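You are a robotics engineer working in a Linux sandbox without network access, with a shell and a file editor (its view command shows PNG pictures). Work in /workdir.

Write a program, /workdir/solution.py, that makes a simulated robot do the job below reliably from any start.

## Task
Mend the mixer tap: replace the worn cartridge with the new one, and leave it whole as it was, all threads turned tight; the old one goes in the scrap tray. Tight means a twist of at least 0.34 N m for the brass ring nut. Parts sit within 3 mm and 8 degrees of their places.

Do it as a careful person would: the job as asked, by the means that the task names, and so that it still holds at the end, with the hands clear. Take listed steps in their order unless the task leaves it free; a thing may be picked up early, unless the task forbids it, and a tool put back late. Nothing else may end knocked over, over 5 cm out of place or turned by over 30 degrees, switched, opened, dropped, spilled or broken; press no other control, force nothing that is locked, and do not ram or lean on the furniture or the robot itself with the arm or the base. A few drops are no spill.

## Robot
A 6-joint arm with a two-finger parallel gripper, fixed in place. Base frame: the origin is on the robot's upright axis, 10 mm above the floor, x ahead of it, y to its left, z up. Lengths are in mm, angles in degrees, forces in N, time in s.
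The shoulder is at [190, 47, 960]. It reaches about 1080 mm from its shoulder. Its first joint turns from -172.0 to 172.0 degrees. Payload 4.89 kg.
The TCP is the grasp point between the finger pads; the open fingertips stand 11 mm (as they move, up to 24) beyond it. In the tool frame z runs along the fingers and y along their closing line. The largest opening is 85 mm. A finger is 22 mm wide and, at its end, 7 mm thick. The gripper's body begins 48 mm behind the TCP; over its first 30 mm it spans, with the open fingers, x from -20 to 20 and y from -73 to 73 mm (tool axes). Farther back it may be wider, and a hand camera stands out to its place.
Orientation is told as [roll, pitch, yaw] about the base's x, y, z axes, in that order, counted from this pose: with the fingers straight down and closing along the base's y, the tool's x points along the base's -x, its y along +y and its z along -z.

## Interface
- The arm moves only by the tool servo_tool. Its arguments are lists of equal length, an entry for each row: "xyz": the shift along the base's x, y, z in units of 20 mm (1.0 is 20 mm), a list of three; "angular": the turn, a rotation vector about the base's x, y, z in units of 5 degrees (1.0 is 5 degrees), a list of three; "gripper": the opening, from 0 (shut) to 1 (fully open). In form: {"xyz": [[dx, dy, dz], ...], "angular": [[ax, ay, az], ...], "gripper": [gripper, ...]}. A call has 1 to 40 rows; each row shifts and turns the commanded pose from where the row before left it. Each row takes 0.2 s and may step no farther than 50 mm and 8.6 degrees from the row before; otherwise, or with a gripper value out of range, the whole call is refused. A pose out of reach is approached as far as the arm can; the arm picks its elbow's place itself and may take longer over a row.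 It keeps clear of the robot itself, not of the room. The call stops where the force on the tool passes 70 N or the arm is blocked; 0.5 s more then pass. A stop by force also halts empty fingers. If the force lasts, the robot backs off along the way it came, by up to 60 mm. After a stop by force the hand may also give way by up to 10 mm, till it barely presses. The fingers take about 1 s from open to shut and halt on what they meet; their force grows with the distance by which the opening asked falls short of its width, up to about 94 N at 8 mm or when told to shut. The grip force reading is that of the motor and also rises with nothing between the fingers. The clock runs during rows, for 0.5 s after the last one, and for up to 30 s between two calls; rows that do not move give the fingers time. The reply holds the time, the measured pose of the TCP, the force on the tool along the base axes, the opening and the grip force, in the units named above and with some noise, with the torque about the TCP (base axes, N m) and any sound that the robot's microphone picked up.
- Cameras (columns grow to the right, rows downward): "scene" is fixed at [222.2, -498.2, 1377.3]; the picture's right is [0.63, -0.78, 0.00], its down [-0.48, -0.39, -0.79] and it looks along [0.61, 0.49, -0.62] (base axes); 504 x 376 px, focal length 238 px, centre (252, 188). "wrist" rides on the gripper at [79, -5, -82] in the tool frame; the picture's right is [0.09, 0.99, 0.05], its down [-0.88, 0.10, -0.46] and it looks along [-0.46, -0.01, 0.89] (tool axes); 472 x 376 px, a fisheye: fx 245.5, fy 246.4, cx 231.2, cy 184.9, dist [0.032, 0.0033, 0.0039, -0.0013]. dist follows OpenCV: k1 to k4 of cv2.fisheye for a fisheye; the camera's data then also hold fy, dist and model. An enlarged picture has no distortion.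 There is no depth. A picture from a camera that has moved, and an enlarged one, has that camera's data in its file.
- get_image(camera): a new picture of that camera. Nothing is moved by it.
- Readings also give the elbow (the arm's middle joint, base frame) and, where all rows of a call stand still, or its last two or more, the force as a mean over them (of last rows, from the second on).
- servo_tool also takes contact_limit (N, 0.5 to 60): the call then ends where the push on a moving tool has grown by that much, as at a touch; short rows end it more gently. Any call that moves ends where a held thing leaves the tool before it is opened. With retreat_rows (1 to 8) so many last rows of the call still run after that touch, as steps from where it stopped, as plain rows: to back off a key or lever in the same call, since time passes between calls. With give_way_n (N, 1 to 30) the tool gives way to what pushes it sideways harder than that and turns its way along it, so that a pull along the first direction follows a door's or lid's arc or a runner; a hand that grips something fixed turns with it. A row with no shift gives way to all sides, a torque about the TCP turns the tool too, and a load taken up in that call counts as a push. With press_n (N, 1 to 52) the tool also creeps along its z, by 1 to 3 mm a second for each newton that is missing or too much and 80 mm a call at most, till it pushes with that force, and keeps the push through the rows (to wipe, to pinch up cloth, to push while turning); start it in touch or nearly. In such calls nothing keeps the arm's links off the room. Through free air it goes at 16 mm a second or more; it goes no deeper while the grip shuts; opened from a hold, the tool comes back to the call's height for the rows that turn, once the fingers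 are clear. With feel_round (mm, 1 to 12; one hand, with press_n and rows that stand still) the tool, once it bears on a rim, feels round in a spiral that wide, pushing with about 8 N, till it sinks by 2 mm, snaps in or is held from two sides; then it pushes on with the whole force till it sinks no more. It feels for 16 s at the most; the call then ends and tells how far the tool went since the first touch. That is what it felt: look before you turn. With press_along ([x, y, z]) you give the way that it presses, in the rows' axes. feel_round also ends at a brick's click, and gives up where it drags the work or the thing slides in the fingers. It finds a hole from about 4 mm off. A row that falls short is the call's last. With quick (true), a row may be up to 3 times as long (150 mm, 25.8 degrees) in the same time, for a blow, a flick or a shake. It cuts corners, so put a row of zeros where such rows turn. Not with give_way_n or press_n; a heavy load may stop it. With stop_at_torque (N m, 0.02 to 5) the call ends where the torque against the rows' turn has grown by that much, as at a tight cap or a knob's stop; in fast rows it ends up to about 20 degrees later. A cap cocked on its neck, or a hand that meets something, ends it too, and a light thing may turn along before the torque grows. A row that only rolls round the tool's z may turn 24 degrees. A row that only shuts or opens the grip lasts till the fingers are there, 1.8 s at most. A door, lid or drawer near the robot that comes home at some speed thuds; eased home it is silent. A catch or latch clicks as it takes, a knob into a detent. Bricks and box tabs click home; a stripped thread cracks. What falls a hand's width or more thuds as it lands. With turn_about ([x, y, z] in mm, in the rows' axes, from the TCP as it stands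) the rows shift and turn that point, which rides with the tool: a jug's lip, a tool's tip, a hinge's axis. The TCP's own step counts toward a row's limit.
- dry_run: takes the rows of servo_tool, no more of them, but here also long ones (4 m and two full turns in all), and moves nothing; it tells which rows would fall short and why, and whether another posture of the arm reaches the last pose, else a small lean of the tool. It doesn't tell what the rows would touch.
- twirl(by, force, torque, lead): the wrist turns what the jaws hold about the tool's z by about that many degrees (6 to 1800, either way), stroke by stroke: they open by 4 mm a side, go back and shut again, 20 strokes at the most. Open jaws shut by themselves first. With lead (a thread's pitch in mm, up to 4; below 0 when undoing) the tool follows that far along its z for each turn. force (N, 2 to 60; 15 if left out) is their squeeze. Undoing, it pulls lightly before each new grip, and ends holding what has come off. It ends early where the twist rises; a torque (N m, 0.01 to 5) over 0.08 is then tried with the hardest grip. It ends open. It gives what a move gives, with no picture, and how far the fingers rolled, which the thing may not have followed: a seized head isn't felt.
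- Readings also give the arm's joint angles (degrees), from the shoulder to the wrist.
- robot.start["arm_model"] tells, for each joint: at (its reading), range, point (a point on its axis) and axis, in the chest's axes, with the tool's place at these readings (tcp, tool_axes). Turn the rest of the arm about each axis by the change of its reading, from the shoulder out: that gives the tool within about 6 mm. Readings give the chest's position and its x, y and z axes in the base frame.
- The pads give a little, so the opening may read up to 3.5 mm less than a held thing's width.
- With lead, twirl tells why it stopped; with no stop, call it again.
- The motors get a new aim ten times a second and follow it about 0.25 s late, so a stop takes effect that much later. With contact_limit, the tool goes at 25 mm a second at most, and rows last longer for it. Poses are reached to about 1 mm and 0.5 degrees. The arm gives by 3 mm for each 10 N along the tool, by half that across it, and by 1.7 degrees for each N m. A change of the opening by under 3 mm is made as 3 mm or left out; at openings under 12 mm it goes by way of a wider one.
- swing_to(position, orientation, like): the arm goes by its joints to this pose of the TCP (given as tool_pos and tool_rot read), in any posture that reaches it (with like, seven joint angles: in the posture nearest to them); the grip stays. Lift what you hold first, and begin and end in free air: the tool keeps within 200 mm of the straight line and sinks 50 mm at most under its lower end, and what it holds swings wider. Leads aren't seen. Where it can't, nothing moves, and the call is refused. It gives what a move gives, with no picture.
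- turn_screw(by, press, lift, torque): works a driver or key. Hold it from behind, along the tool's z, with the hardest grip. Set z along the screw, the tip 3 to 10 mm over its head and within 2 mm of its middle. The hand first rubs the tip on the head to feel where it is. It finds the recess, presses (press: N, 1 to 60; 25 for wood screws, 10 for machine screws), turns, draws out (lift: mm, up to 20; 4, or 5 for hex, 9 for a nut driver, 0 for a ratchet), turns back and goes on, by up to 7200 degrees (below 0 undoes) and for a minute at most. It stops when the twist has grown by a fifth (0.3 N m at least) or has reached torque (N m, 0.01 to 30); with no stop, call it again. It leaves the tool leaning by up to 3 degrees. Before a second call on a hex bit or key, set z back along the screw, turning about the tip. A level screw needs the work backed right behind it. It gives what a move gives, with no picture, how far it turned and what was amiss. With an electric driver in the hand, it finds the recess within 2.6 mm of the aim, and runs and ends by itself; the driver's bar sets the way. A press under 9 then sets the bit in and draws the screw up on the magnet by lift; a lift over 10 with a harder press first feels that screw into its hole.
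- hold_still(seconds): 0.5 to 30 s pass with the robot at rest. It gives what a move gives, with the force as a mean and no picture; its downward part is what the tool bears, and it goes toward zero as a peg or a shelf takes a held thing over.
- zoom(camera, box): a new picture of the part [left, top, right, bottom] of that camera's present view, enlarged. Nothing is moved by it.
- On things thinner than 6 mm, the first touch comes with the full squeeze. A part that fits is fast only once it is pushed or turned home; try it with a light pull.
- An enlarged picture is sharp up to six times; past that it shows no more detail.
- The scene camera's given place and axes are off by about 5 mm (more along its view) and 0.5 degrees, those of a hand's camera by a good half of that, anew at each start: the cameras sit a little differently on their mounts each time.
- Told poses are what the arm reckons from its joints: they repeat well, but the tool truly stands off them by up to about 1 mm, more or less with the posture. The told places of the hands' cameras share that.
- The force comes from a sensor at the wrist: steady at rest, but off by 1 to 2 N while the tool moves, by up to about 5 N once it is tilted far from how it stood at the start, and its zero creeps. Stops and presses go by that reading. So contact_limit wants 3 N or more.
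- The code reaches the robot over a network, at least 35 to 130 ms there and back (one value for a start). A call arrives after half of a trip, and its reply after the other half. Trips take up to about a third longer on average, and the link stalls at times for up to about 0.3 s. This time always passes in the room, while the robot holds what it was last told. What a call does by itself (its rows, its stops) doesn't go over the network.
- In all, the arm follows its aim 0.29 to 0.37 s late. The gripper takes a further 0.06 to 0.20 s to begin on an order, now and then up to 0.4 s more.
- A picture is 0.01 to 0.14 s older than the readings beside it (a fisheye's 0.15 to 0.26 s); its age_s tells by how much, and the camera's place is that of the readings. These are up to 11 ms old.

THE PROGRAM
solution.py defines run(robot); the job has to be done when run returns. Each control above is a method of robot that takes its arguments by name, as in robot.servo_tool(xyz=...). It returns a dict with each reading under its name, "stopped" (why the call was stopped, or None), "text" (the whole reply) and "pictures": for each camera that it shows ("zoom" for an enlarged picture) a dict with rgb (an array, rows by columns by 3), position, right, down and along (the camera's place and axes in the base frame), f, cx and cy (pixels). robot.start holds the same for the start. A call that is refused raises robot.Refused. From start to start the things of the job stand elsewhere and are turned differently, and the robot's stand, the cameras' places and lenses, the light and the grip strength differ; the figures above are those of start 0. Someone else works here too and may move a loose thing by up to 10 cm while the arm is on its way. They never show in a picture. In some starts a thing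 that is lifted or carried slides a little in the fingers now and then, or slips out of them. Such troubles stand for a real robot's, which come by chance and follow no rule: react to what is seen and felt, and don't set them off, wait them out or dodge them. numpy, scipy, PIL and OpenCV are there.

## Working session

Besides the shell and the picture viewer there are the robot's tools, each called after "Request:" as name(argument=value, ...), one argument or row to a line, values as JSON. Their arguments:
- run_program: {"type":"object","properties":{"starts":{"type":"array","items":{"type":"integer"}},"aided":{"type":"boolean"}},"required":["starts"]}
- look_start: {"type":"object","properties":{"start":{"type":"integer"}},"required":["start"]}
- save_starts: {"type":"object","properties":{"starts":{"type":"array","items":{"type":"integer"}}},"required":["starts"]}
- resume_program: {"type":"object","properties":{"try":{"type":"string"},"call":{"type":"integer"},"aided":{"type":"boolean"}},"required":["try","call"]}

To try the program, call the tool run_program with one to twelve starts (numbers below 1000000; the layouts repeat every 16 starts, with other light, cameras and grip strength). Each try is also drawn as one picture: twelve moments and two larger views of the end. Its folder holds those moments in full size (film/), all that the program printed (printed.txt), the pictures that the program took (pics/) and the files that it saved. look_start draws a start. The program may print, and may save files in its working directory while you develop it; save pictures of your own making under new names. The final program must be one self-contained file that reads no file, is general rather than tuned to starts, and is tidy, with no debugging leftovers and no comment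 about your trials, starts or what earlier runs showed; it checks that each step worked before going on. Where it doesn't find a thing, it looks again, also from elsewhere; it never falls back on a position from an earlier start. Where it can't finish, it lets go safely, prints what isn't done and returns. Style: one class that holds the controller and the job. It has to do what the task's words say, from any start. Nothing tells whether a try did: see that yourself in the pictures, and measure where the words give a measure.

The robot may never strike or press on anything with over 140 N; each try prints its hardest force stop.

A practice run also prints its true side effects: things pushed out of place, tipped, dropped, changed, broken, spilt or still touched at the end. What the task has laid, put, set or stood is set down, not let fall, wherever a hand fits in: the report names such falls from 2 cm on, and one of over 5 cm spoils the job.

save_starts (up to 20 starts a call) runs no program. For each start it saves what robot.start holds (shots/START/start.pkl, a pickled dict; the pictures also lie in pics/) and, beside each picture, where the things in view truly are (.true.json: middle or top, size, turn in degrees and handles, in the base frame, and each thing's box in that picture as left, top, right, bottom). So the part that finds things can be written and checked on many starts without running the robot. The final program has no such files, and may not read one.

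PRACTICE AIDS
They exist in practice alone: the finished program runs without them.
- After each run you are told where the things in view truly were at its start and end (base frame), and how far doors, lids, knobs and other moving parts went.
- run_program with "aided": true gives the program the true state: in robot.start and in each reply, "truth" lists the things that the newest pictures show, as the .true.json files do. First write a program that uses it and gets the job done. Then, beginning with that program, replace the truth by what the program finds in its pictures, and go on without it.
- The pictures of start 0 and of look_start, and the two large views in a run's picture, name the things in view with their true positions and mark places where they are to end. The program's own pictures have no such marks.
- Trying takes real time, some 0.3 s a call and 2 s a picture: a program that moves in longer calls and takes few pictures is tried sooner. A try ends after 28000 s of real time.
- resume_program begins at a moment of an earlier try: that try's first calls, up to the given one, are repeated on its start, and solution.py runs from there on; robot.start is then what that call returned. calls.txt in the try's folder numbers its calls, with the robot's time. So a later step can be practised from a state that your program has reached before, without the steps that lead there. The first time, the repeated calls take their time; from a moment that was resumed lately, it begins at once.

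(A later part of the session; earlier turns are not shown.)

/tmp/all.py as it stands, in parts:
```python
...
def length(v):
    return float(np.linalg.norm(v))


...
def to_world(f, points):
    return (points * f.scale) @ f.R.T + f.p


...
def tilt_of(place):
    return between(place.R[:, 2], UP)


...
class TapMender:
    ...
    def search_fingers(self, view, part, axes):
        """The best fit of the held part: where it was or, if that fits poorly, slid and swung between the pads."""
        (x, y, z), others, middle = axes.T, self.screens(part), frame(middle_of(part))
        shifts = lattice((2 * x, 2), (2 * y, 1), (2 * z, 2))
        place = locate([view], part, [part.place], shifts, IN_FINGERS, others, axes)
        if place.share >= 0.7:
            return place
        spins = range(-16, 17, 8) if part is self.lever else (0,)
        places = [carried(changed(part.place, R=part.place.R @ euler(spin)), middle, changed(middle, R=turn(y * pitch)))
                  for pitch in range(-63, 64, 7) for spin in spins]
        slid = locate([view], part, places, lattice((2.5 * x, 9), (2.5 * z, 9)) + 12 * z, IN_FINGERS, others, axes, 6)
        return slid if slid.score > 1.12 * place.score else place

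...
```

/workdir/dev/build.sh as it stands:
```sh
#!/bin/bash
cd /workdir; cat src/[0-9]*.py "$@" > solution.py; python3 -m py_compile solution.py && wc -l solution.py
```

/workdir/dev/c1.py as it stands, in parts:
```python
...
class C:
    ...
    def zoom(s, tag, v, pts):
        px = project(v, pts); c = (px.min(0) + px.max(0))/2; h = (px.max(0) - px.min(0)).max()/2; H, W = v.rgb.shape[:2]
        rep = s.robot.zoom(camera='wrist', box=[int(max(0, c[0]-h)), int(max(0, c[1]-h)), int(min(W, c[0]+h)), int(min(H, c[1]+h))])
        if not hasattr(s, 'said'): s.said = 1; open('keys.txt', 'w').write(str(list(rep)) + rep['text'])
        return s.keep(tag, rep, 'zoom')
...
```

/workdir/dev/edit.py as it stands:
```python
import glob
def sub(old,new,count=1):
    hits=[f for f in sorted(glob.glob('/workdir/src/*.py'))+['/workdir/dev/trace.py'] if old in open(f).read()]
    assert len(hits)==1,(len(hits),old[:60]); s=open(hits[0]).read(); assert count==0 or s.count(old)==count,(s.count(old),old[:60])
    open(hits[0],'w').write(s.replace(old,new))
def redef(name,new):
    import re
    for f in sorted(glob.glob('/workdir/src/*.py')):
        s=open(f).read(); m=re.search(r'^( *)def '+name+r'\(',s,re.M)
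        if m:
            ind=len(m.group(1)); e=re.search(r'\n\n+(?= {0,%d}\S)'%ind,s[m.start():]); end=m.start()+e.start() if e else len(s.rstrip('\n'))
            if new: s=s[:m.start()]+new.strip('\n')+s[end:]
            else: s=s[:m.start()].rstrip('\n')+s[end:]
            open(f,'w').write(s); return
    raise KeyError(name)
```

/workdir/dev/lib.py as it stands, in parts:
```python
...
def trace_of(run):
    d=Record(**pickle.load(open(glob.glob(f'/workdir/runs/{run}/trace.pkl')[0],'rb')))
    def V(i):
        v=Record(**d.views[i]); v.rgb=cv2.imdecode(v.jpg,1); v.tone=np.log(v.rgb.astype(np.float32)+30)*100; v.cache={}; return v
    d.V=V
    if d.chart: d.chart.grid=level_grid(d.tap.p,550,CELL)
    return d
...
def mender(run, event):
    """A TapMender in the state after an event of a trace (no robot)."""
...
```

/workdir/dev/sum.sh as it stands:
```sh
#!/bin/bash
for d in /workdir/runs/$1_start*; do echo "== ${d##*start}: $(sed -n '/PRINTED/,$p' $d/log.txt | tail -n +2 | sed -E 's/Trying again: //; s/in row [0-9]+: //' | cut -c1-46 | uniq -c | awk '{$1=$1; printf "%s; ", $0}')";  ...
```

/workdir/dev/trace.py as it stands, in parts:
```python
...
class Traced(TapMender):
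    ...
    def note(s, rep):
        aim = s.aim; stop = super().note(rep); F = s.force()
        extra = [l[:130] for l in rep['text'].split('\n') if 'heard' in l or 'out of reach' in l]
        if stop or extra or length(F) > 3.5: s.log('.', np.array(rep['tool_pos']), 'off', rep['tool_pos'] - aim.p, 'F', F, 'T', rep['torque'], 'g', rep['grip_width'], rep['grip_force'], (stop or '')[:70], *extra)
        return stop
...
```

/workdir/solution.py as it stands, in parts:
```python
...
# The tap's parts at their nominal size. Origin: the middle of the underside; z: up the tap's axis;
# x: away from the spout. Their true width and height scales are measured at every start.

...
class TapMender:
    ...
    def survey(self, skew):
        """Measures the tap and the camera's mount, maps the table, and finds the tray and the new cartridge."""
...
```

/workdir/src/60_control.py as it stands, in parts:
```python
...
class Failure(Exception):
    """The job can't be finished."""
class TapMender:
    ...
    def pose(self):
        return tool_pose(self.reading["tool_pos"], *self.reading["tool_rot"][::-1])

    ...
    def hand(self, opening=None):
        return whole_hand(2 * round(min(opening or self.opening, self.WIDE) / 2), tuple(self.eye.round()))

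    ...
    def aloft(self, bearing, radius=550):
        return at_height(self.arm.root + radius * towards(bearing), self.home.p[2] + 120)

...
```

Request:
run_program(
  starts=[163,179,307,259],
  aided=true,
)

```text
start 163: the program ran to its end; ended at 63 s after 41 calls; force stops 0; side effects: none; picture: runs/034_start163/film.png
truly, at the start (base frame, mm): new cartridge middle [28.0, -814.0, 872.0], turned 175.0 degrees; chrome dome middle [195.0, -736.0, 934.0], turned -140.0 degrees; tap lever middle [173.0, -710.0, 978.0], turned -140.0 degrees; scrap top [405.0, -557.0, 836.0], turned -180.0 degrees
truly, at the end (base frame, mm): new cartridge middle [28.0, -814.0, 872.0], turned 175.0 degrees; chrome dome middle [195.0, -736.0, 934.0], turned -140.0 degrees; tap lever middle [173.0, -710.0, 978.0], turned -140.0 degrees; scrap top [405.0, -557.0, 836.0], turned -180.0 degrees; leaflet middle [336.0, -908.0, 978.0], turned -140.0 degrees; scrap tray middle [405.0, -557.0, 847.0], turned -180.0 degrees; sage refill soap bottle middle [-30.0, -1063.0, 943.0], turned -37.0 degrees
0 retries; surveyed [-89.7, 35.8, 0.0, 55.6, 91.2, 90.0, -70.4]
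calls 41 pics 19 real 52

start 179: the program ran to its end; ended at 64 s after 46 calls; force stops 0; side effects: none; picture: runs/034_start179/film.png
truly, at the start (base frame, mm): new cartridge middle [28.0, -814.0, 872.0], turned 175.0 degrees; chrome dome middle [195.0, -736.0, 934.0], turned -140.0 degrees; tap lever middle [173.0, -710.0, 978.0], turned -140.0 degrees; scrap top [405.0, -557.0, 836.0], turned -180.0 degrees; hair dye box middle [163.0, -532.0, 921.0], turned 100.0 degrees
truly, at the end (base frame, mm): new cartridge middle [28.0, -814.0, 872.0], turned 175.0 degrees; chrome dome middle [195.0, -736.0, 934.0], turned -140.0 degrees; tap lever middle [173.0, -710.0, 978.0], turned -140.0 degrees; scrap top [405.0, -557.0, 836.0], turned -180.0 degrees; hair dye box middle [163.0, -532.0, 921.0], turned 100.0 degrees; leaflet middle [336.0, -908.0, 978.0], turned -140.0 degrees; scrap tray middle [405.0, -557.0, 847.0], turned -180.0 degrees
0 retries; surveyed [-89.9, 34.6, 0.0, 58.1, 92.7, 89.9, -70.2]
calls 46 pics 19 real 52

start 307: the program ran to its end; ended at 74 s after 49 calls; force stops 0; side effects: none; picture: runs/034_start307/film.png
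truly, at the start (base frame, mm): new cartridge middle [28.0, -814.0, 872.0], turned 175.0 degrees; chrome dome middle [195.0, -736.0, 934.0], turned -140.0 degrees; tap lever middle [173.0, -710.0, 978.0], turned -140.0 degrees; scrap top [405.0, -557.0, 836.0], turned -180.0 degrees
truly, at the end (base frame, mm): new cartridge middle [28.0, -814.0, 872.0], turned 175.0 degrees; chrome dome middle [195.0, -736.0, 934.0], turned -140.0 degrees; tap lever middle [173.0, -710.0, 978.0], turned -140.0 degrees; scrap top [405.0, -557.0, 836.0], turned -180.0 degrees; leaflet middle [336.0, -908.0, 978.0], turned -140.0 degrees; scrap tray middle [405.0, -557.0, 847.0], turned -180.0 degrees
0 retries; surveyed [-89.7, 35.4, 0.0, 57.1, 92.6, 90.0, -70.2]
calls 49 pics 19 real 55

start 259: the program ran to its end; ended at 63 s after 43 calls; force stops 0; side effects: none; picture: runs/034_start259/film.png
truly, at the start (base frame, mm): new cartridge middle [28.0, -814.0, 872.0], turned 175.0 degrees; chrome dome middle [195.0, -736.0, 934.0], turned -140.0 degrees; tap lever middle [173.0, -710.0, 978.0], turned -140.0 degrees; scrap top [405.0, -557.0, 836.0], turned -180.0 degrees
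truly, at the end (base frame, mm): new cartridge middle [28.0, -814.0, 872.0], turned 175.0 degrees; chrome dome middle [195.0, -736.0, 934.0], turned -140.0 degrees; tap lever middle [173.0, -710.0, 978.0], turned -140.0 degrees; scrap top [405.0, -557.0, 836.0], turned -180.0 degrees; leaflet middle [336.0, -908.0, 978.0], turned -140.0 degrees; scrap tray middle [405.0, -557.0, 847.0], turned -180.0 degrees
0 retries; surveyed [-89.7, 35.2, 0.0, 57.5, 93.0, 89.9, -70.2]
calls 43 pics 19 real 53
```

```bash
cd /workdir && cat > /tmp/e.py <<'E'
exec(open('/workdir/dev/edit.py').read())
redef('turn_wrist_up','''
    def turn_wrist_up(self, bearing):
        for radius, roll in itertools.product((550, 480, 620), (0, 90, -90)):
            position, joints = self.aloft(bearing, radius).tolist(), [bearing, 0, 0, 80, 80, 90, roll]
            with suppress(self.robot.Refused):
                self.note(self.robot.swing_to(position=position, orientation=[0, 0, bearing - roll], like=joints))
                self.aim = self.pose()
            if self.reading["joint angles"][5] > 0:
                return
        raise Failure("the arm can't be brought into its working posture")
''')
E
python3 /tmp/e.py; dev/build.sh dev/trace.py; ls runs | head -20 | tr '\n' ' '; ls runs/001*/pics runs/002*/pics | head -40 | tr '\n' ' '; ls /tmp/*.png | head -30 | tr '\n' ' '
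```

```text
2131 solution.py
002_start1 003_start0 004_start0 005_start0 006_start0 007_start0 008_start0 009_start0 010_start0 011_start0 012_start0 013_start0 014_start1 014_start10 014_start11 014_start12 014_start13 014_start2 014_start3 014_start4 runs/002_start1/pics: 000_scene.json 000_scene.png 000_wrist.json 000_wrist.png /tmp/a.png /tmp/f0.png /tmp/f1.png /tmp/f2.png /tmp/f3.png /tmp/f4.png /tmp/f5.png /tmp/f7.png /tmp/m.png ls: cannot access 'runs/001*/pics': No such file or directory
```

```bash
cd /workdir && ls -d runs/00*/pics/* | grep -v json | head -40 | tr '\n' ' '; cat > dev/leaf.py <<'E'

def run(robot):
    for box in ([335, 170, 504, 290], [335, 250, 504, 376]):
        robot.zoom(camera="scene", box=box)
E
dev/build.sh dev/leaf.py
```

```text
runs/002_start1/pics/000_scene.png runs/002_start1/pics/000_wrist.png runs/003_start0/pics/000_scene.png runs/003_start0/pics/000_wrist.png runs/003_start0/pics/001_scene.png runs/003_start0/pics/002_zoom.png runs/003_start0/pics/004_wrist.png runs/003_start0/pics/005_zoom.png runs/003_start0/pics/006_zoom.png runs/003_start0/pics/009_wrist.png runs/003_start0/pics/010_zoom.png runs/003_start0/pics/012_wrist.png runs/003_start0/pics/013_zoom.png runs/003_start0/pics/018_wrist.png runs/003_start0/pics/019_zoom.png runs/004_start0/pics/000_scene.png runs/004_start0/pics/000_wrist.png runs/004_start0/pics/004_wrist.png runs/004_start0/pics/005_zoom.png runs/004_start0/pics/006_zoom.png runs/004_start0/pics/007_zoom.png runs/004_start0/pics/008_zoom.png runs/004_start0/pics/011_wrist.png runs/004_start0/pics/026_wrist.png runs/004_start0/pics/027_scene.png runs/004_start0/pics/028_zoom.png runs/004_start0/pics/029_wrist.png runs/004_start0/pics/030_scene.png runs/005_start0/pics/000_scene.png runs/005_start0/pics/000_wrist.png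 runs/005_start0/pics/014_wrist.png runs/005_start0/pics/015_zoom.png runs/005_start0/pics/016_wrist.png runs/005_start0/pics/017_scene.png runs/005_start0/pics/020_wrist.png runs/005_start0/pics/021_zoom.png runs/005_start0/pics/031_scene.png runs/005_start0/pics/032_zoom.png runs/005_start0/pics/033_wrist.png runs/005_start0/pics/034_scene.png 2062 solution.py
```

Request:
run_program(
  starts=[67],
  aided=true,
)

```text
start 67: the program ran to its end; ended at 0 s after 2 calls; force stops 0; side effects: none; picture: runs/035_start67/film.png
truly, at the start (base frame, mm): new cartridge middle [28.0, -814.0, 872.0], turned 175.0 degrees; chrome dome middle [195.0, -736.0, 934.0], turned -140.0 degrees; tap lever middle [173.0, -710.0, 978.0], turned -140.0 degrees; scrap top [405.0, -557.0, 836.0], turned -180.0 degrees; scrap tray middle [405.0, -557.0, 847.0], turned -180.0 degrees
truly, at the end (base frame, mm): new cartridge middle [28.0, -814.0, 872.0], turned 175.0 degrees; chrome dome middle [195.0, -736.0, 934.0], turned -140.0 degrees; tap lever middle [173.0, -710.0, 978.0], turned -140.0 degrees; scrap top [405.0, -557.0, 836.0], turned -180.0 degrees; scrap tray middle [405.0, -557.0, 847.0], turned -180.0 degrees
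```

```bash
cd /workdir && dev/build.sh dev/trace.py; python3 - <<'E'
import cv2,glob,numpy as np
ims=[cv2.rotate(cv2.imread(f),cv2.ROTATE_90_COUNTERCLOCKWISE) for f in sorted(glob.glob('/workdir/runs/035_start67/pics/*zoom.png'))]
ims=[cv2.resize(i,None,fx=800/i.shape[0],fy=800/i.shape[0],interpolation=cv2.INTER_CUBIC) for i in ims]
cv2.imwrite('/tmp/leaf.png',np.hstack(ims))
E
```

```text
2131 solution.py
```

View /tmp/leaf.png

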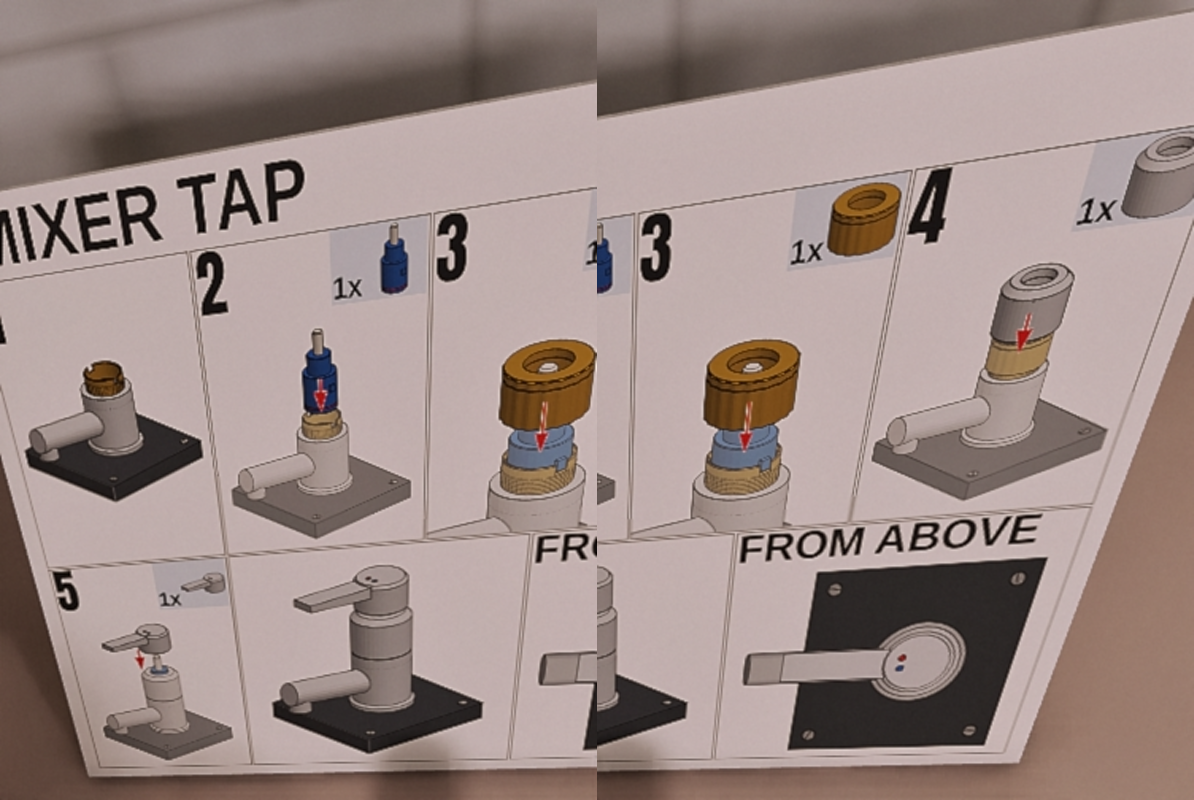

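Request:
run_program(
  starts=[85,163,88,89,90,91,92,93,94,95,96,98],
  aided=true,
)

```text
start 85: the program ran to its end; ended at 1095 s after 521 calls; force stops 0; side effects: none; picture: runs/036_start85/film.png
truly, at the start (base frame, mm): new cartridge middle [978.0, -161.0, 682.0], turned -79.0 degrees; chrome dome middle [851.0, -225.0, 737.0], turned -91.0 degrees; tap lever middle [822.0, -225.0, 776.0], turned -91.0 degrees; scrap top [886.0, -11.0, 650.0], turned -68.0 degrees
truly, at the end (base frame, mm): chrome dome middle [851.0, -225.0, 737.0], turned -76.0 degrees; tap lever middle [822.0, -225.0, 776.0], turned -90.0 degrees; worn cartridge middle [889.0, -10.0, 686.0], turned -73.0 degrees; scrap top [886.0, -11.0, 650.0], turned -68.0 degrees; scrap tray middle [886.0, -11.0, 660.0], turned -68.0 degrees; leaflet middle [1122.0, -225.0, 769.0], turned -95.0 degrees
3 retries; The tap is mended.
calls 521 pics 125 real 901

start 163: the program ran to its end; ended at 1029 s after 537 calls; force stops 0; side effects: none; picture: runs/036_start163/film.png
truly, at the start (base frame, mm): new cartridge middle [28.0, -814.0, 872.0], turned 175.0 degrees; chrome dome middle [195.0, -736.0, 934.0], turned -140.0 degrees; tap lever middle [173.0, -710.0, 978.0], turned -140.0 degrees; scrap top [405.0, -557.0, 836.0], turned -180.0 degrees
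truly, at the end (base frame, mm): chrome dome middle [195.0, -736.0, 934.0], turned -143.0 degrees; tap lever middle [173.0, -710.0, 978.0], turned -141.0 degrees; worn cartridge middle [408.0, -555.0, 876.0], turned -133.0 degrees; scrap top [405.0, -557.0, 836.0], turned -180.0 degrees; hair dye box middle [163.0, -532.0, 921.0], turned 100.0 degrees; leaflet middle [336.0, -908.0, 978.0], turned -140.0 degrees; scrap tray middle [405.0, -557.0, 847.0], turned -180.0 degrees
0 retries; The tap is mended.
calls 537 pics 83 real 806

start 88: the program ran to its end; ended at 839 s after 413 calls; force stops 0; side effects: none; picture: runs/036_start88/film.png
truly, at the start (base frame, mm): new cartridge middle [856.0, -470.0, 798.0], turned 158.0 degrees; chrome dome middle [821.0, -303.0, 851.0], turned -93.0 degrees; tap lever middle [792.0, -302.0, 888.0], turned -93.0 degrees; scrap top [741.0, -24.0, 768.0], turned -56.0 degrees
truly, at the end (base frame, mm): chrome dome middle [821.0, -303.0, 851.0], turned -95.0 degrees; tap lever middle [792.0, -301.0, 888.0], turned -94.0 degrees; worn cartridge middle [743.0, -23.0, 802.0], turned -73.0 degrees; scrap top [741.0, -24.0, 768.0], turned -56.0 degrees; scrap tray middle [741.0, -24.0, 778.0], turned -56.0 degrees; leaflet middle [1111.0, -301.0, 888.0], turned -80.0 degrees
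0 retries; The tap is mended.
calls 413 pics 85 real 676

start 89: the program ran to its end; ended at 815 s after 396 calls; force stops 0; side effects: none; picture: runs/036_start89/film.png
truly, at the start (base frame, mm): new cartridge middle [715.0, -322.0, 676.0], turned -92.0 degrees; chrome dome middle [814.0, -216.0, 731.0], turned -85.0 degrees; tap lever middle [783.0, -219.0, 770.0], turned -85.0 degrees; scrap top [789.0, 45.0, 644.0], turned -99.0 degrees; toilet brush middle [599.0, 294.0, 816.0], turned 7.0 degrees; scrap tray middle [789.0, 45.0, 653.0], turned -99.0 degrees
truly, at the end (base frame, mm): chrome dome middle [814.0, -216.0, 731.0], turned -85.0 degrees; tap lever middle [783.0, -218.0, 770.0], turned -86.0 degrees; worn cartridge middle [791.0, 47.0, 679.0], turned -75.0 degrees; scrap top [789.0, 45.0, 644.0], turned -99.0 degrees; scrap tray middle [789.0, 45.0, 653.0], turned -99.0 degrees; leaflet middle [1081.0, -163.0, 755.0], turned -87.0 degrees
0 retries; The tap is mended.
calls 396 pics 83 real 633

start 90: the program ran to its end; ended at 758 s after 373 calls; force stops 0; side effects: none; picture: runs/036_start90/film.png
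truly, at the start (base frame, mm): new cartridge middle [848.0, -200.0, 693.0], turned -166.0 degrees; chrome dome middle [793.0, -101.0, 747.0], turned -87.0 degrees; tap lever middle [762.0, -103.0, 786.0], turned -87.0 degrees; scrap top [630.0, 16.0, 662.0], turned -87.0 degrees
truly, at the end (base frame, mm): chrome dome middle [793.0, -101.0, 747.0], turned -82.0 degrees; tap lever middle [762.0, -103.0, 786.0], turned -88.0 degrees; worn cartridge middle [633.0, 18.0, 697.0], turned -91.0 degrees; scrap top [631.0, 16.0, 662.0], turned -87.0 degrees; mint foot cream tube middle [848.0, 51.0, 719.0], turned 159.0 degrees; scrap tray middle [631.0, 16.0, 672.0], turned -87.0 degrees; leaflet middle [1036.0, -124.0, 777.0], turned -101.0 degrees
0 retries; The tap is mended.
calls 373 pics 83 real 593

start 91: the program ran to its end; ended at 903 s after 424 calls; force stops 0; side effects: none; picture: runs/036_start91/film.png
truly, at the start (base frame, mm): new cartridge middle [785.0, -380.0, 819.0], turned 99.0 degrees; chrome dome middle [821.0, -234.0, 879.0], turned -93.0 degrees; tap lever middle [788.0, -232.0, 922.0], turned -93.0 degrees; scrap top [716.0, 47.0, 784.0], turned -48.0 degrees
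truly, at the end (base frame, mm): chrome dome middle [821.0, -234.0, 879.0], turned -89.0 degrees; tap lever middle [788.0, -232.0, 922.0], turned -93.0 degrees; worn cartridge middle [719.0, 48.0, 823.0], turned -90.0 degrees; scrap top [716.0, 47.0, 784.0], turned -48.0 degrees; scrap tray middle [716.0, 47.0, 794.0], turned -48.0 degrees
0 retries; The tap is mended.
calls 424 pics 91 real 738

start 92: the program ran to its end; ended at 913 s after 423 calls; force stops 0; side effects: none; picture: runs/036_start92/film.png
truly, at the start (base frame, mm): new cartridge middle [816.0, -418.0, 843.0], turned 163.0 degrees; chrome dome middle [788.0, -321.0, 903.0], turned -86.0 degrees; tap lever middle [755.0, -324.0, 945.0], turned -86.0 degrees; scrap top [766.0, -77.0, 809.0], turned -109.0 degrees
truly, at the end (base frame, mm): chrome dome middle [788.0, -321.0, 903.0], turned -84.0 degrees; tap lever middle [755.0, -324.0, 945.0], turned -86.0 degrees; worn cartridge middle [769.0, -74.0, 847.0], turned -71.0 degrees; scrap top [766.0, -77.0, 809.0], turned -109.0 degrees; sage refill soap bottle middle [697.0, -557.0, 916.0], turned 140.0 degrees; scrap tray middle [766.0, -77.0, 820.0], turned -109.0 degrees; leaflet middle [1037.0, -249.0, 953.0], turned -93.0 degrees
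2 retries; The tap is mended.
calls 423 pics 100 real 769

start 93: the program ran to its end; ended at 843 s after 399 calls; force stops 0; side effects: none; picture: runs/036_start93/film.png
truly, at the start (base frame, mm): new cartridge middle [453.0, -509.0, 764.0], turned -58.0 degrees; chrome dome middle [689.0, -446.0, 820.0], turned -174.0 degrees; tap lever middle [686.0, -415.0, 860.0], turned -174.0 degrees; scrap top [854.0, -346.0, 732.0], turned -150.0 degrees
truly, at the end (base frame, mm): chrome dome middle [689.0, -446.0, 820.0], turned -170.0 degrees; tap lever middle [686.0, -415.0, 860.0], turned -173.0 degrees; worn cartridge middle [858.0, -348.0, 768.0], turned -165.0 degrees; scrap top [854.0, -346.0, 732.0], turned -150.0 degrees; leaflet middle [626.0, -677.0, 854.0], turned 174.0 degrees; stain powder tub middle [375.0, -312.0, 791.0], turned 53.0 degrees; scrap tray middle [854.0, -346.0, 742.0], turned -150.0 degrees
0 retries; The tap is mended.
calls 399 pics 83 real 670

start 94: the program ran to its end; ended at 801 s after 415 calls; force stops 0; side effects: none; picture: runs/036_start94/film.png
truly, at the start (base frame, mm): new cartridge middle [606.0, -545.0, 754.0], turned -12.0 degrees; chrome dome middle [722.0, -296.0, 806.0], turned -90.0 degrees; tap lever middle [692.0, -296.0, 842.0], turned -90.0 degrees; scrap top [613.0, -169.0, 725.0], turned -71.0 degrees; scrap tray middle [613.0, -169.0, 735.0], turned -71.0 degrees; warm light bulb box middle [733.0, 93.0, 770.0], turned 92.0 degrees
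truly, at the end (base frame, mm): chrome dome middle [722.0, -296.0, 806.0], turned -88.0 degrees; tap lever middle [692.0, -296.0, 842.0], turned -90.0 degrees; worn cartridge middle [613.0, -168.0, 758.0], turned -75.0 degrees; scrap top [613.0, -169.0, 725.0], turned -71.0 degrees; scrap tray middle [613.0, -169.0, 735.0], turned -71.0 degrees; tropical insect spray can middle [766.0, -462.0, 790.0], turned -176.0 degrees; leaflet middle [1006.0, -278.0, 851.0], turned -99.0 degrees; warm light bulb box middle [733.0, 93.0, 770.0], turned 92.0 degrees
1 retries; The tap is mended.
calls 415 pics 96 real 648

start 95: the program ran to its end; ended at 809 s after 394 calls; force stops 0; side effects: none; picture: runs/036_start95/film.png
truly, at the start (base frame, mm): new cartridge middle [774.0, -302.0, 720.0], turned 25.0 degrees; chrome dome middle [771.0, -157.0, 776.0], turned -87.0 degrees; tap lever middle [739.0, -159.0, 815.0], turned -87.0 degrees; scrap top [711.0, 86.0, 689.0], turned -68.0 degrees; scrap tray middle [711.0, 86.0, 698.0], turned -68.0 degrees
truly, at the end (base frame, mm): chrome dome middle [771.0, -157.0, 776.0], turned -86.0 degrees; tap lever middle [739.0, -159.0, 815.0], turned -87.0 degrees; worn cartridge middle [713.0, 88.0, 724.0], turned -76.0 degrees; scrap top [711.0, 86.0, 689.0], turned -68.0 degrees; scrap tray middle [711.0, 86.0, 698.0], turned -68.0 degrees; leaflet middle [1012.0, -157.0, 809.0], turned -104.0 degrees
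1 retries; The tap is mended.
calls 394 pics 91 real 661

start 96: the program ran to its end; ended at 891 s after 436 calls; force stops 0; side effects: none; picture: runs/036_start96/film.png
truly, at the start (base frame, mm): new cartridge middle [933.0, -264.0, 788.0], turned -32.0 degrees; chrome dome middle [888.0, -180.0, 844.0], turned -86.0 degrees; tap lever middle [857.0, -182.0, 883.0], turned -86.0 degrees; scrap top [815.0, 5.0, 756.0], turned -78.0 degrees
truly, at the end (base frame, mm): chrome dome middle [888.0, -180.0, 844.0], turned -84.0 degrees; tap lever middle [857.0, -181.0, 883.0], turned -88.0 degrees; worn cartridge middle [817.0, 7.0, 792.0], turned -74.0 degrees; scrap top [815.0, 5.0, 756.0], turned -78.0 degrees; scrap tray middle [815.0, 5.0, 766.0], turned -78.0 degrees; enamel toothpaste tube middle [835.0, -423.0, 829.0], turned -65.0 degrees; leaflet middle [1138.0, -80.0, 870.0], turned -93.0 degrees
2 retries; The tap is mended.
calls 436 pics 102 real 719

start 98: the program ran to its end; ended at 804 s after 388 calls; force stops 0; side effects: none; picture: runs/036_start98/film.png
truly, at the start (base frame, mm): new cartridge middle [848.0, -346.0, 776.0], turned -172.0 degrees; chrome dome middle [728.0, -351.0, 839.0], turned -91.0 degrees; tap lever middle [694.0, -350.0, 883.0], turned -91.0 degrees; scrap top [720.0, -43.0, 741.0], turned -82.0 degrees; scrap tray middle [720.0, -43.0, 751.0], turned -82.0 degrees
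truly, at the end (base frame, mm): chrome dome middle [728.0, -351.0, 839.0], turned -93.0 degrees; tap lever middle [694.0, -349.0, 883.0], turned -92.0 degrees; worn cartridge middle [722.0, -41.0, 780.0], turned -92.0 degrees; scrap top [720.0, -43.0, 741.0], turned -82.0 degrees; scrap tray middle [720.0, -43.0, 751.0], turned -82.0 degrees; leaflet middle [1042.0, -366.0, 874.0], turned -101.0 degrees
0 retries; The tap is mended.
calls 388 pics 83 real 626
```

```bash
cd /workdir; cp solution.py /tmp/traced_036.py; dev/sum.sh 036 | grep == | grep -v ': 1 The tap' | cut -c1-220; grep -h 'stroke' runs/036_*/log.txt | awk '{print $4,$5}' | sort | uniq -c; grep -h -o 'heard.*' runs/036_*/log.txt | sort | uniq -c; grep -E '^ *[0-9]+  (take_off|put_on|scrap)' runs/036_start163/log.txt | tr '\n' ';' | tr -s ' '; echo; sed -n '/  scrap$/,/put_on new/p' runs/036_start90/log.txt | cut -c1-160 | head -32
```

```text
== 85: 1 the ring nut has been moved; 2 stopped the held thing left the tool; the comm; 1 The tap is mended.; 
== 92: 1 the lever has been moved; 1 stopped the held thing left the tool; the comm; 1 The tap is mended.; 
== 94: 1 the ring nut has been moved; 1 The tap is mended.; 
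== 95: 1 the lever has been moved; 1 The tap is mended.; 
== 96: 1 the ring nut has been moved; 1 the ring nut keeps sliding in the fingers; 1 The tap is mended.; 
     22 [-155 155]
      2 [-85 5]
     24 heard: pop
     24 heard: snap
 41 take_off lever; 65 take_off lever; 70 take_off dome; 94 take_off dome; 99 take_off ring nut; 221 take_off ring nut; 226 scrap; 253 scrap; 261 put_on new cartridge; 305 put_on new cartridge; 310 put_on ring nut; 345 put_on ring nut; 429 put_on ring nut; 434 put_on dome; 477 put_on dome; 482 put_on lever; 523 put_on lever; 528 scrap;
 133  scrap
 136   find worn cartridge
 142     = search_tap <[ 793.2 -101.4  720.3] t0 y4 s0.83>
 142    = inspect worn cartridge True <[ 793.2 -101.4  720.3] t0 y4 s0.83> v40 ERR [ 0.2 -0.4  1. ] tilt 0/0 yaw 1
 142   pick_up worn cartridge f
 142    = choose_grasp [<[ 793.2 -101.4  780.4] t180 y169> 40.3]
 144    = recheck worn cartridge True <[ 793.3 -101.3  720.7] t0 y4 s0.84> v42 ERR [ 0.3 -0.3  1.4] tilt 0/0 yaw 1
 145    = touch_down 0.6
 150    = check_grip worn cartridge 1.1 <[ 794.1 -101.3  754. ] t1 y5 s0.81> v43 ERR [-0.5 -0.2  1.8] tilt 1/1 yaw 2
 150   set_down in_tray=True
 152    = check_grip worn cartridge 0.8 <[631.4  18.8 703.9] t0 y1 s0.81> v44 ERR [-0.6  0.   1.7] tilt 0/2 yaw 2
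 157     . [633.6  18.4 723. ] off [0.9 0.2 9.9] F [-0.4  0.5  0.7] T [0.02, 0.0, 0.0] g 24.0 22.0 stopped in row 18: the force on the tool changed by as much a
 157    = touch_down 9.9
 160  = scrap False
 160  scrap
 163   find worn cartridge
 168     = search_round <[633.2  18.6 663.4] t0 y-1 s0.88>
 168    = inspect worn cartridge True <[633.1  18.5 663.4] t0 y-1 s0.88> v46 ERR [0.1 0.5 1.1] tilt 0/0 yaw -0
 168  = scrap True
 168  put_on new cartridge
 363  scrap
 366   find worn cartridge
 371     = search_round <[633.2  18.6 663.3] t0 y-1 s0.88>
 371    = inspect worn cartridge True <[633.1  18.5 663.3] t0 y-1 s0.88> v81 ERR [0.1 0.5 1. ] tilt 0/0 yaw -0
 371  = scrap True
 373  PRINTED
The tap is mended.
```

```bash
cd /workdir && grep -B9 -A8 -m1 'keeps sliding' runs/036_start96/log.txt | cut -c1-165; echo; grep -v ' \. \[' runs/036_start91/log.txt | grep -E 'False None|check_grip [a-z ]* ([4-9]|[0-9][0-9])\.|guesses \[' | cut -c1-165
```

```text
 254     = touch_down 0.6
 257     = check_grip ring nut 1.0 <[ 758.4 -192.8  766.4] t0 y0 s0.86> v68 ERR [ 0.4 -0.9  0.2] tilt 0/0 yaw -5
 259    = check_grip ring nut 50.5 <[ 902.9 -188.3  875. ] t28 y-26 s0.51> v69 ERR [ 23.4 -12.9 -33.7] tilt 28/78 yaw 6
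 260    . [ 847.8 -161.1  944.4] off [-0.1 -0.5  0.1] F [-2.2  2.4 -2.1] T [-0.32, -0.39, -0.08] g 45.6 23.3 
 261    = check_grip ring nut 6.0 <[ 891.1 -184.3  902.6] t1 y-26 s0.48> v70 ERR [ 39.3 -21.4 -19.7] tilt 1/49 yaw 4
 262    . [ 843.9 -157.2  945.6] off [ 0.3 -0.3  0.1] F [-1.6  2.3 -2.9] T [-0.32, -0.39, -0.08] g 45.6 23.7 
 263    = check_grip ring nut 23.6 <[ 868.5 -170.9  906.8] t20 y-26 s0.59> v71 ERR [ 24.3 -13.9 -17.1] tilt 20/48 yaw 5
 264    . [ 848.6 -181.9  932. ] off [ 0.6 -0.4  0.2] F [-3.5  4.  -3.4] T [-0.25, -0.66, -0.39] g 45.6 23.3 
 265    = check_grip ring nut 5.0 <[ 892.6 -182.9  904.7] t1 y4 s0.54> v72 ERR [35.7 -1.6 -6.5] tilt 1/29 yaw -5
 265    !! offer the ring nut keeps sliding in the fingers
 265   !! put_on the ring nut keeps sliding in the fingers
 265  recover
 266   . [ 848.6 -181.9  932. ] off [ 0.6 -0.4  0.2] F [-3.3  3.7 -3.7] T [-0.24, -0.67, -0.38] g 45.6 23.6 
 267   = check_grip ring nut 1.5 <[ 891.2 -182.6  904.7] t1 y4 s0.59> v73 ERR [34.2 -1.4 -6.5] tilt 1/29 yaw -5
 268   . [ 717.9 -246.9  835.7] off [-0.3  0.5 -0.2] F [-3.5  2.9 -2.8] T [-0.23, -0.61, -0.22] g 45.6 23.6 
 269    . [ 717.6 -247.   784.7] off [-0.6  0.4 32.2] F [-3.1  2.7 -0.9] T [-0.25, -0.54, -0.19] g 45.6 23.5 stopped in row 23: the force on the tool changed by as m
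 270    . [ 717.6 -247.   784.7] off [-0.6  0.4 32.2] F [-3.4  3.  -1.8] T [-0.28, -0.63, -0.25] g 45.6 23.2 stopped in row 3: the force on the tool changed by as mu
 270   = touch_down 32.2

 366    = inspect lever False None v73 truth [884.0, -26.0, 797.0] 0
 373    = guesses [<[917.4 -27.3 780.2] t0 y-1 s0.69>]
```

```bash
cd /workdir && cat > /tmp/e.py <<'E'
exec(open('/workdir/dev/edit.py').read())
sub('''        spins = range(-16, 17, 8) if part is self.lever else (0,)
''','''        spins, swing = (range(-16, 17, 8), 91) if part is self.lever else ((0,), 175)
''')
sub("for pitch in range(-63, 64, 7) for spin in spins]","for pitch in range(-swing, swing + 1, 7) for spin in spins]")
E
python3 /tmp/e.py; cat > dev/t_grip.py <<'E'
exec(open('/workdir/dev/lib.py').read())
import os
N={'lever':'tap lever','dome':'chrome dome','ring nut':'brass ring nut'}
n=0
for r in sorted(glob.glob('/workdir/runs/'+sys.argv[1])):
    r=os.path.basename(r); d=trace_of(r)
    for i,e in enumerate(d.events):
        if e['kind']!='check_grip' or not e['views'] or getattr(e['place'],'share',0)>=0.7 and isinstance(e['result'],float) and e['result']<4: continue
        m,_=mender(r,i); v=d.V(e['views'][-1]); p=m.held; t=v.truth.get(N.get(p.name,p.name))
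        if not t: continue
        err=lambda pl:(length(to_world(pl,(p.points.min(0)+p.points.max(0))/2)-t['centre']),abs(tilt_of(pl)-t['tilt']))
        p.place=e['before']; pl=m.search_fingers(v,p,v.hand.R); n+=1
        if max(*err(pl),*err(e['place']))>4.5: print(r,i,p.name,'old %.0f %.0f'%err(e['place']),'%.2f'%getattr(e['place'],'share',0),'new %.0f %.0f'%err(pl),'%.2f'%pl.share,'tilt',t['tilt'],flush=True)
print(n)
E
(timeout 550 python3 dev/t_grip.py '03[06]_*' > /tmp/g1.txt &  timeout 550 python3 dev/t_grip.py '02[678]_*' > /tmp/g2.txt; wait); cat /tmp/g1.txt /tmp/g2.txt
```

```text
036_start96 30 ring nut old 43 50 0.51 new 1 1 0.78 tilt 78
036_start96 31 ring nut old 49 48 0.48 new 49 48 0.47 tilt 49
036_start96 32 ring nut old 33 28 0.59 new 33 28 0.57 tilt 48
036_start96 33 ring nut old 36 28 0.54 new 36 28 0.57 tilt 29
036_start96 34 ring nut old 35 28 0.59 new 35 28 0.57 tilt 29
63
026_start35 7 lever old 8 2 0.66 new 6 0 0.65 tilt 90
026_start35 8 lever old 10 2 0.65 new 10 2 0.63 tilt 37
026_start35 9 lever old 16 1 0.65 new 15 1 0.63 tilt 37
026_start35 10 lever old 15 1 0.62 new 15 1 0.66 tilt 35
026_start35 11 lever old 15 1 0.64 new 15 1 0.64 tilt 35
026_start48 7 dome old 6 0 0.83 new 6 0 0.83 tilt 0
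026_start54 8 lever old 4 6 0.70 new 5 6 0.70 tilt 177
026_start54 26 lever old 6 0 0.75 new 7 0 0.73 tilt 177
026_start54 32 lever old 3 1 0.68 new 3 8 0.70 tilt 177
026_start54 34 lever old 6 6 0.73 new 6 6 0.76 tilt 94
028_start82 7 lever old 10 1 0.65 new 6 1 0.65 tilt 97
028_start82 23 lever old 6 2 0.68 new 6 2 0.68 tilt 99
028_start82 29 lever old 5 0 0.68 new 5 0 0.68 tilt 90
159
```

```bash
cd /workdir; grep -B4 -A42 -m1 'left the tool' runs/028_start67/log.txt | grep -v search_ | cut -c1-200; grep -h 'heard: thud' runs/02[478]_*/log.txt runs/03[06]_*/log.txt | wc -l
```

```text
 232    = recheck worn cartridge True <[ 194.8 -736.3  902.9] t0 y-50 s0.84> v42 ERR [-0.2 -0.3  0.7] tilt 0/0 yaw 0
 233    = touch_down 1.1
 238    = check_grip worn cartridge 0.7 <[ 195.1 -736.2  939.5] t0 y-50 s0.78> v43 ERR [ 0.2 -0.3  0.2] tilt 0/0 yaw -0
 238   set_down in_tray=True
 239    . [ 329.1 -641.8  975.7] off [-77.4 -84.5  34.4] F [-0.3  0.7  0.2] T [-0.13, -0.07, 0.01] g 20.7 0.0 stopped in row 14: the held thing left the tool; the commanded pose is
 239    !! set_down stopped in row 14: the held thing left the tool; the commanded pose is now the measured on
 239   !! scrap stopped in row 14: the held thing left the tool; the commanded pose is now the measured on
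 239  recover
 242  scrap
 245   find worn cartridge
 250    = inspect worn cartridge False None v45 truth [257.0, -649.0, 854.0] 85
 251    guesses worn cartridge
 259    = guesses [<[ 294.5 -635.1  851.9] t86 y-74 s0.61> <[ 286.  -562.1  897.8] t175 y178 s0.50>]
 263    = inspect worn cartridge True <[ 294.4 -635.5  850.8] t85 y-79 s0.74> v55 ERR [0.2 0.3 0.5] tilt 85/85 yaw 79
 263   pick_up worn cartridge f
 263    = choose_grasp [<[ 277.  -641.7  859. ] t175 y19> 53.2]
 265    = recheck worn cartridge True <[ 294.2 -635.3  851.3] t85 y-78 s0.80> v57 ERR [-0.   0.4  0.7] tilt 85/85 yaw 80
 267    = touch_down 0.9
 270    = check_grip worn cartridge 3.1 <[ 294.2 -636.1  864.6] t85 y-76 s0.75> v58 ERR [-0.  -0.5  1. ] tilt 85/85 yaw 80
 270   set_down in_tray=True
 272    = check_grip worn cartridge 0.4 <[ 447.1 -557.1  895. ] t91 y-89 s0.72> v59 ERR [ 0.3 -0.3  0.5] tilt 91/91 yaw -89
 277     . [ 428.  -556.7  861.7] off [0.3 0.5 9.1] F [ 0.3 -0.5  1.6] T [0.0, 0.02, 0.02] g 36.3 19.6 stopped in row 19: the force on the tool changed by as much as was ask
 277    = touch_down 9.1
 280  = scrap False
 280  scrap
 283   find worn cartridge
 288    = inspect worn cartridge True <[ 446.7 -558.3  855. ] t90 y110 s0.72> v61 ERR [-0.   0.5  0.3] tilt 90/90 yaw -70
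 288  = scrap True
 288  put_on new cartridge
 288   find new cartridge
 295    = inspect new cartridge True <[  28.3 -813.7  833. ] t0 y84 s0.79> v63 ERR [0.3 0.3 0.8] tilt 0/0 yaw -1
 295   = proud inf
 295   offer new cartridge
 295    pick_up new cartridge f
 295     = choose_grasp [<[  28.3 -813.7  898. ] t180 y69> 42.3]
1
```

```bash
cd /workdir && cat > /tmp/e.py <<'E'
exec(open('/workdir/dev/edit.py').read())
sub("scales are measured at every start.","scales are measured in the survey.")
E
python3 /tmp/e.py; dev/build.sh; awk 'length>120{print FILENAME":"FNR": "length}' solution.py; grep -n -i "truth\|open(\|pickle\|import " solution.py; python3 -c "exec(open('solution.py').read())"; cp solution.py /tmp/plain_037.py
```

```text
2058 solution.py
8:import itertools
9:from contextlib import suppress
10:from functools import lru_cache
11:from types import SimpleNamespace as Record
13:import cv2
14:import numpy as np
15:from scipy import ndimage
16:from scipy.spatial import ConvexHull
17:from scipy.spatial.transform import Rotation
```

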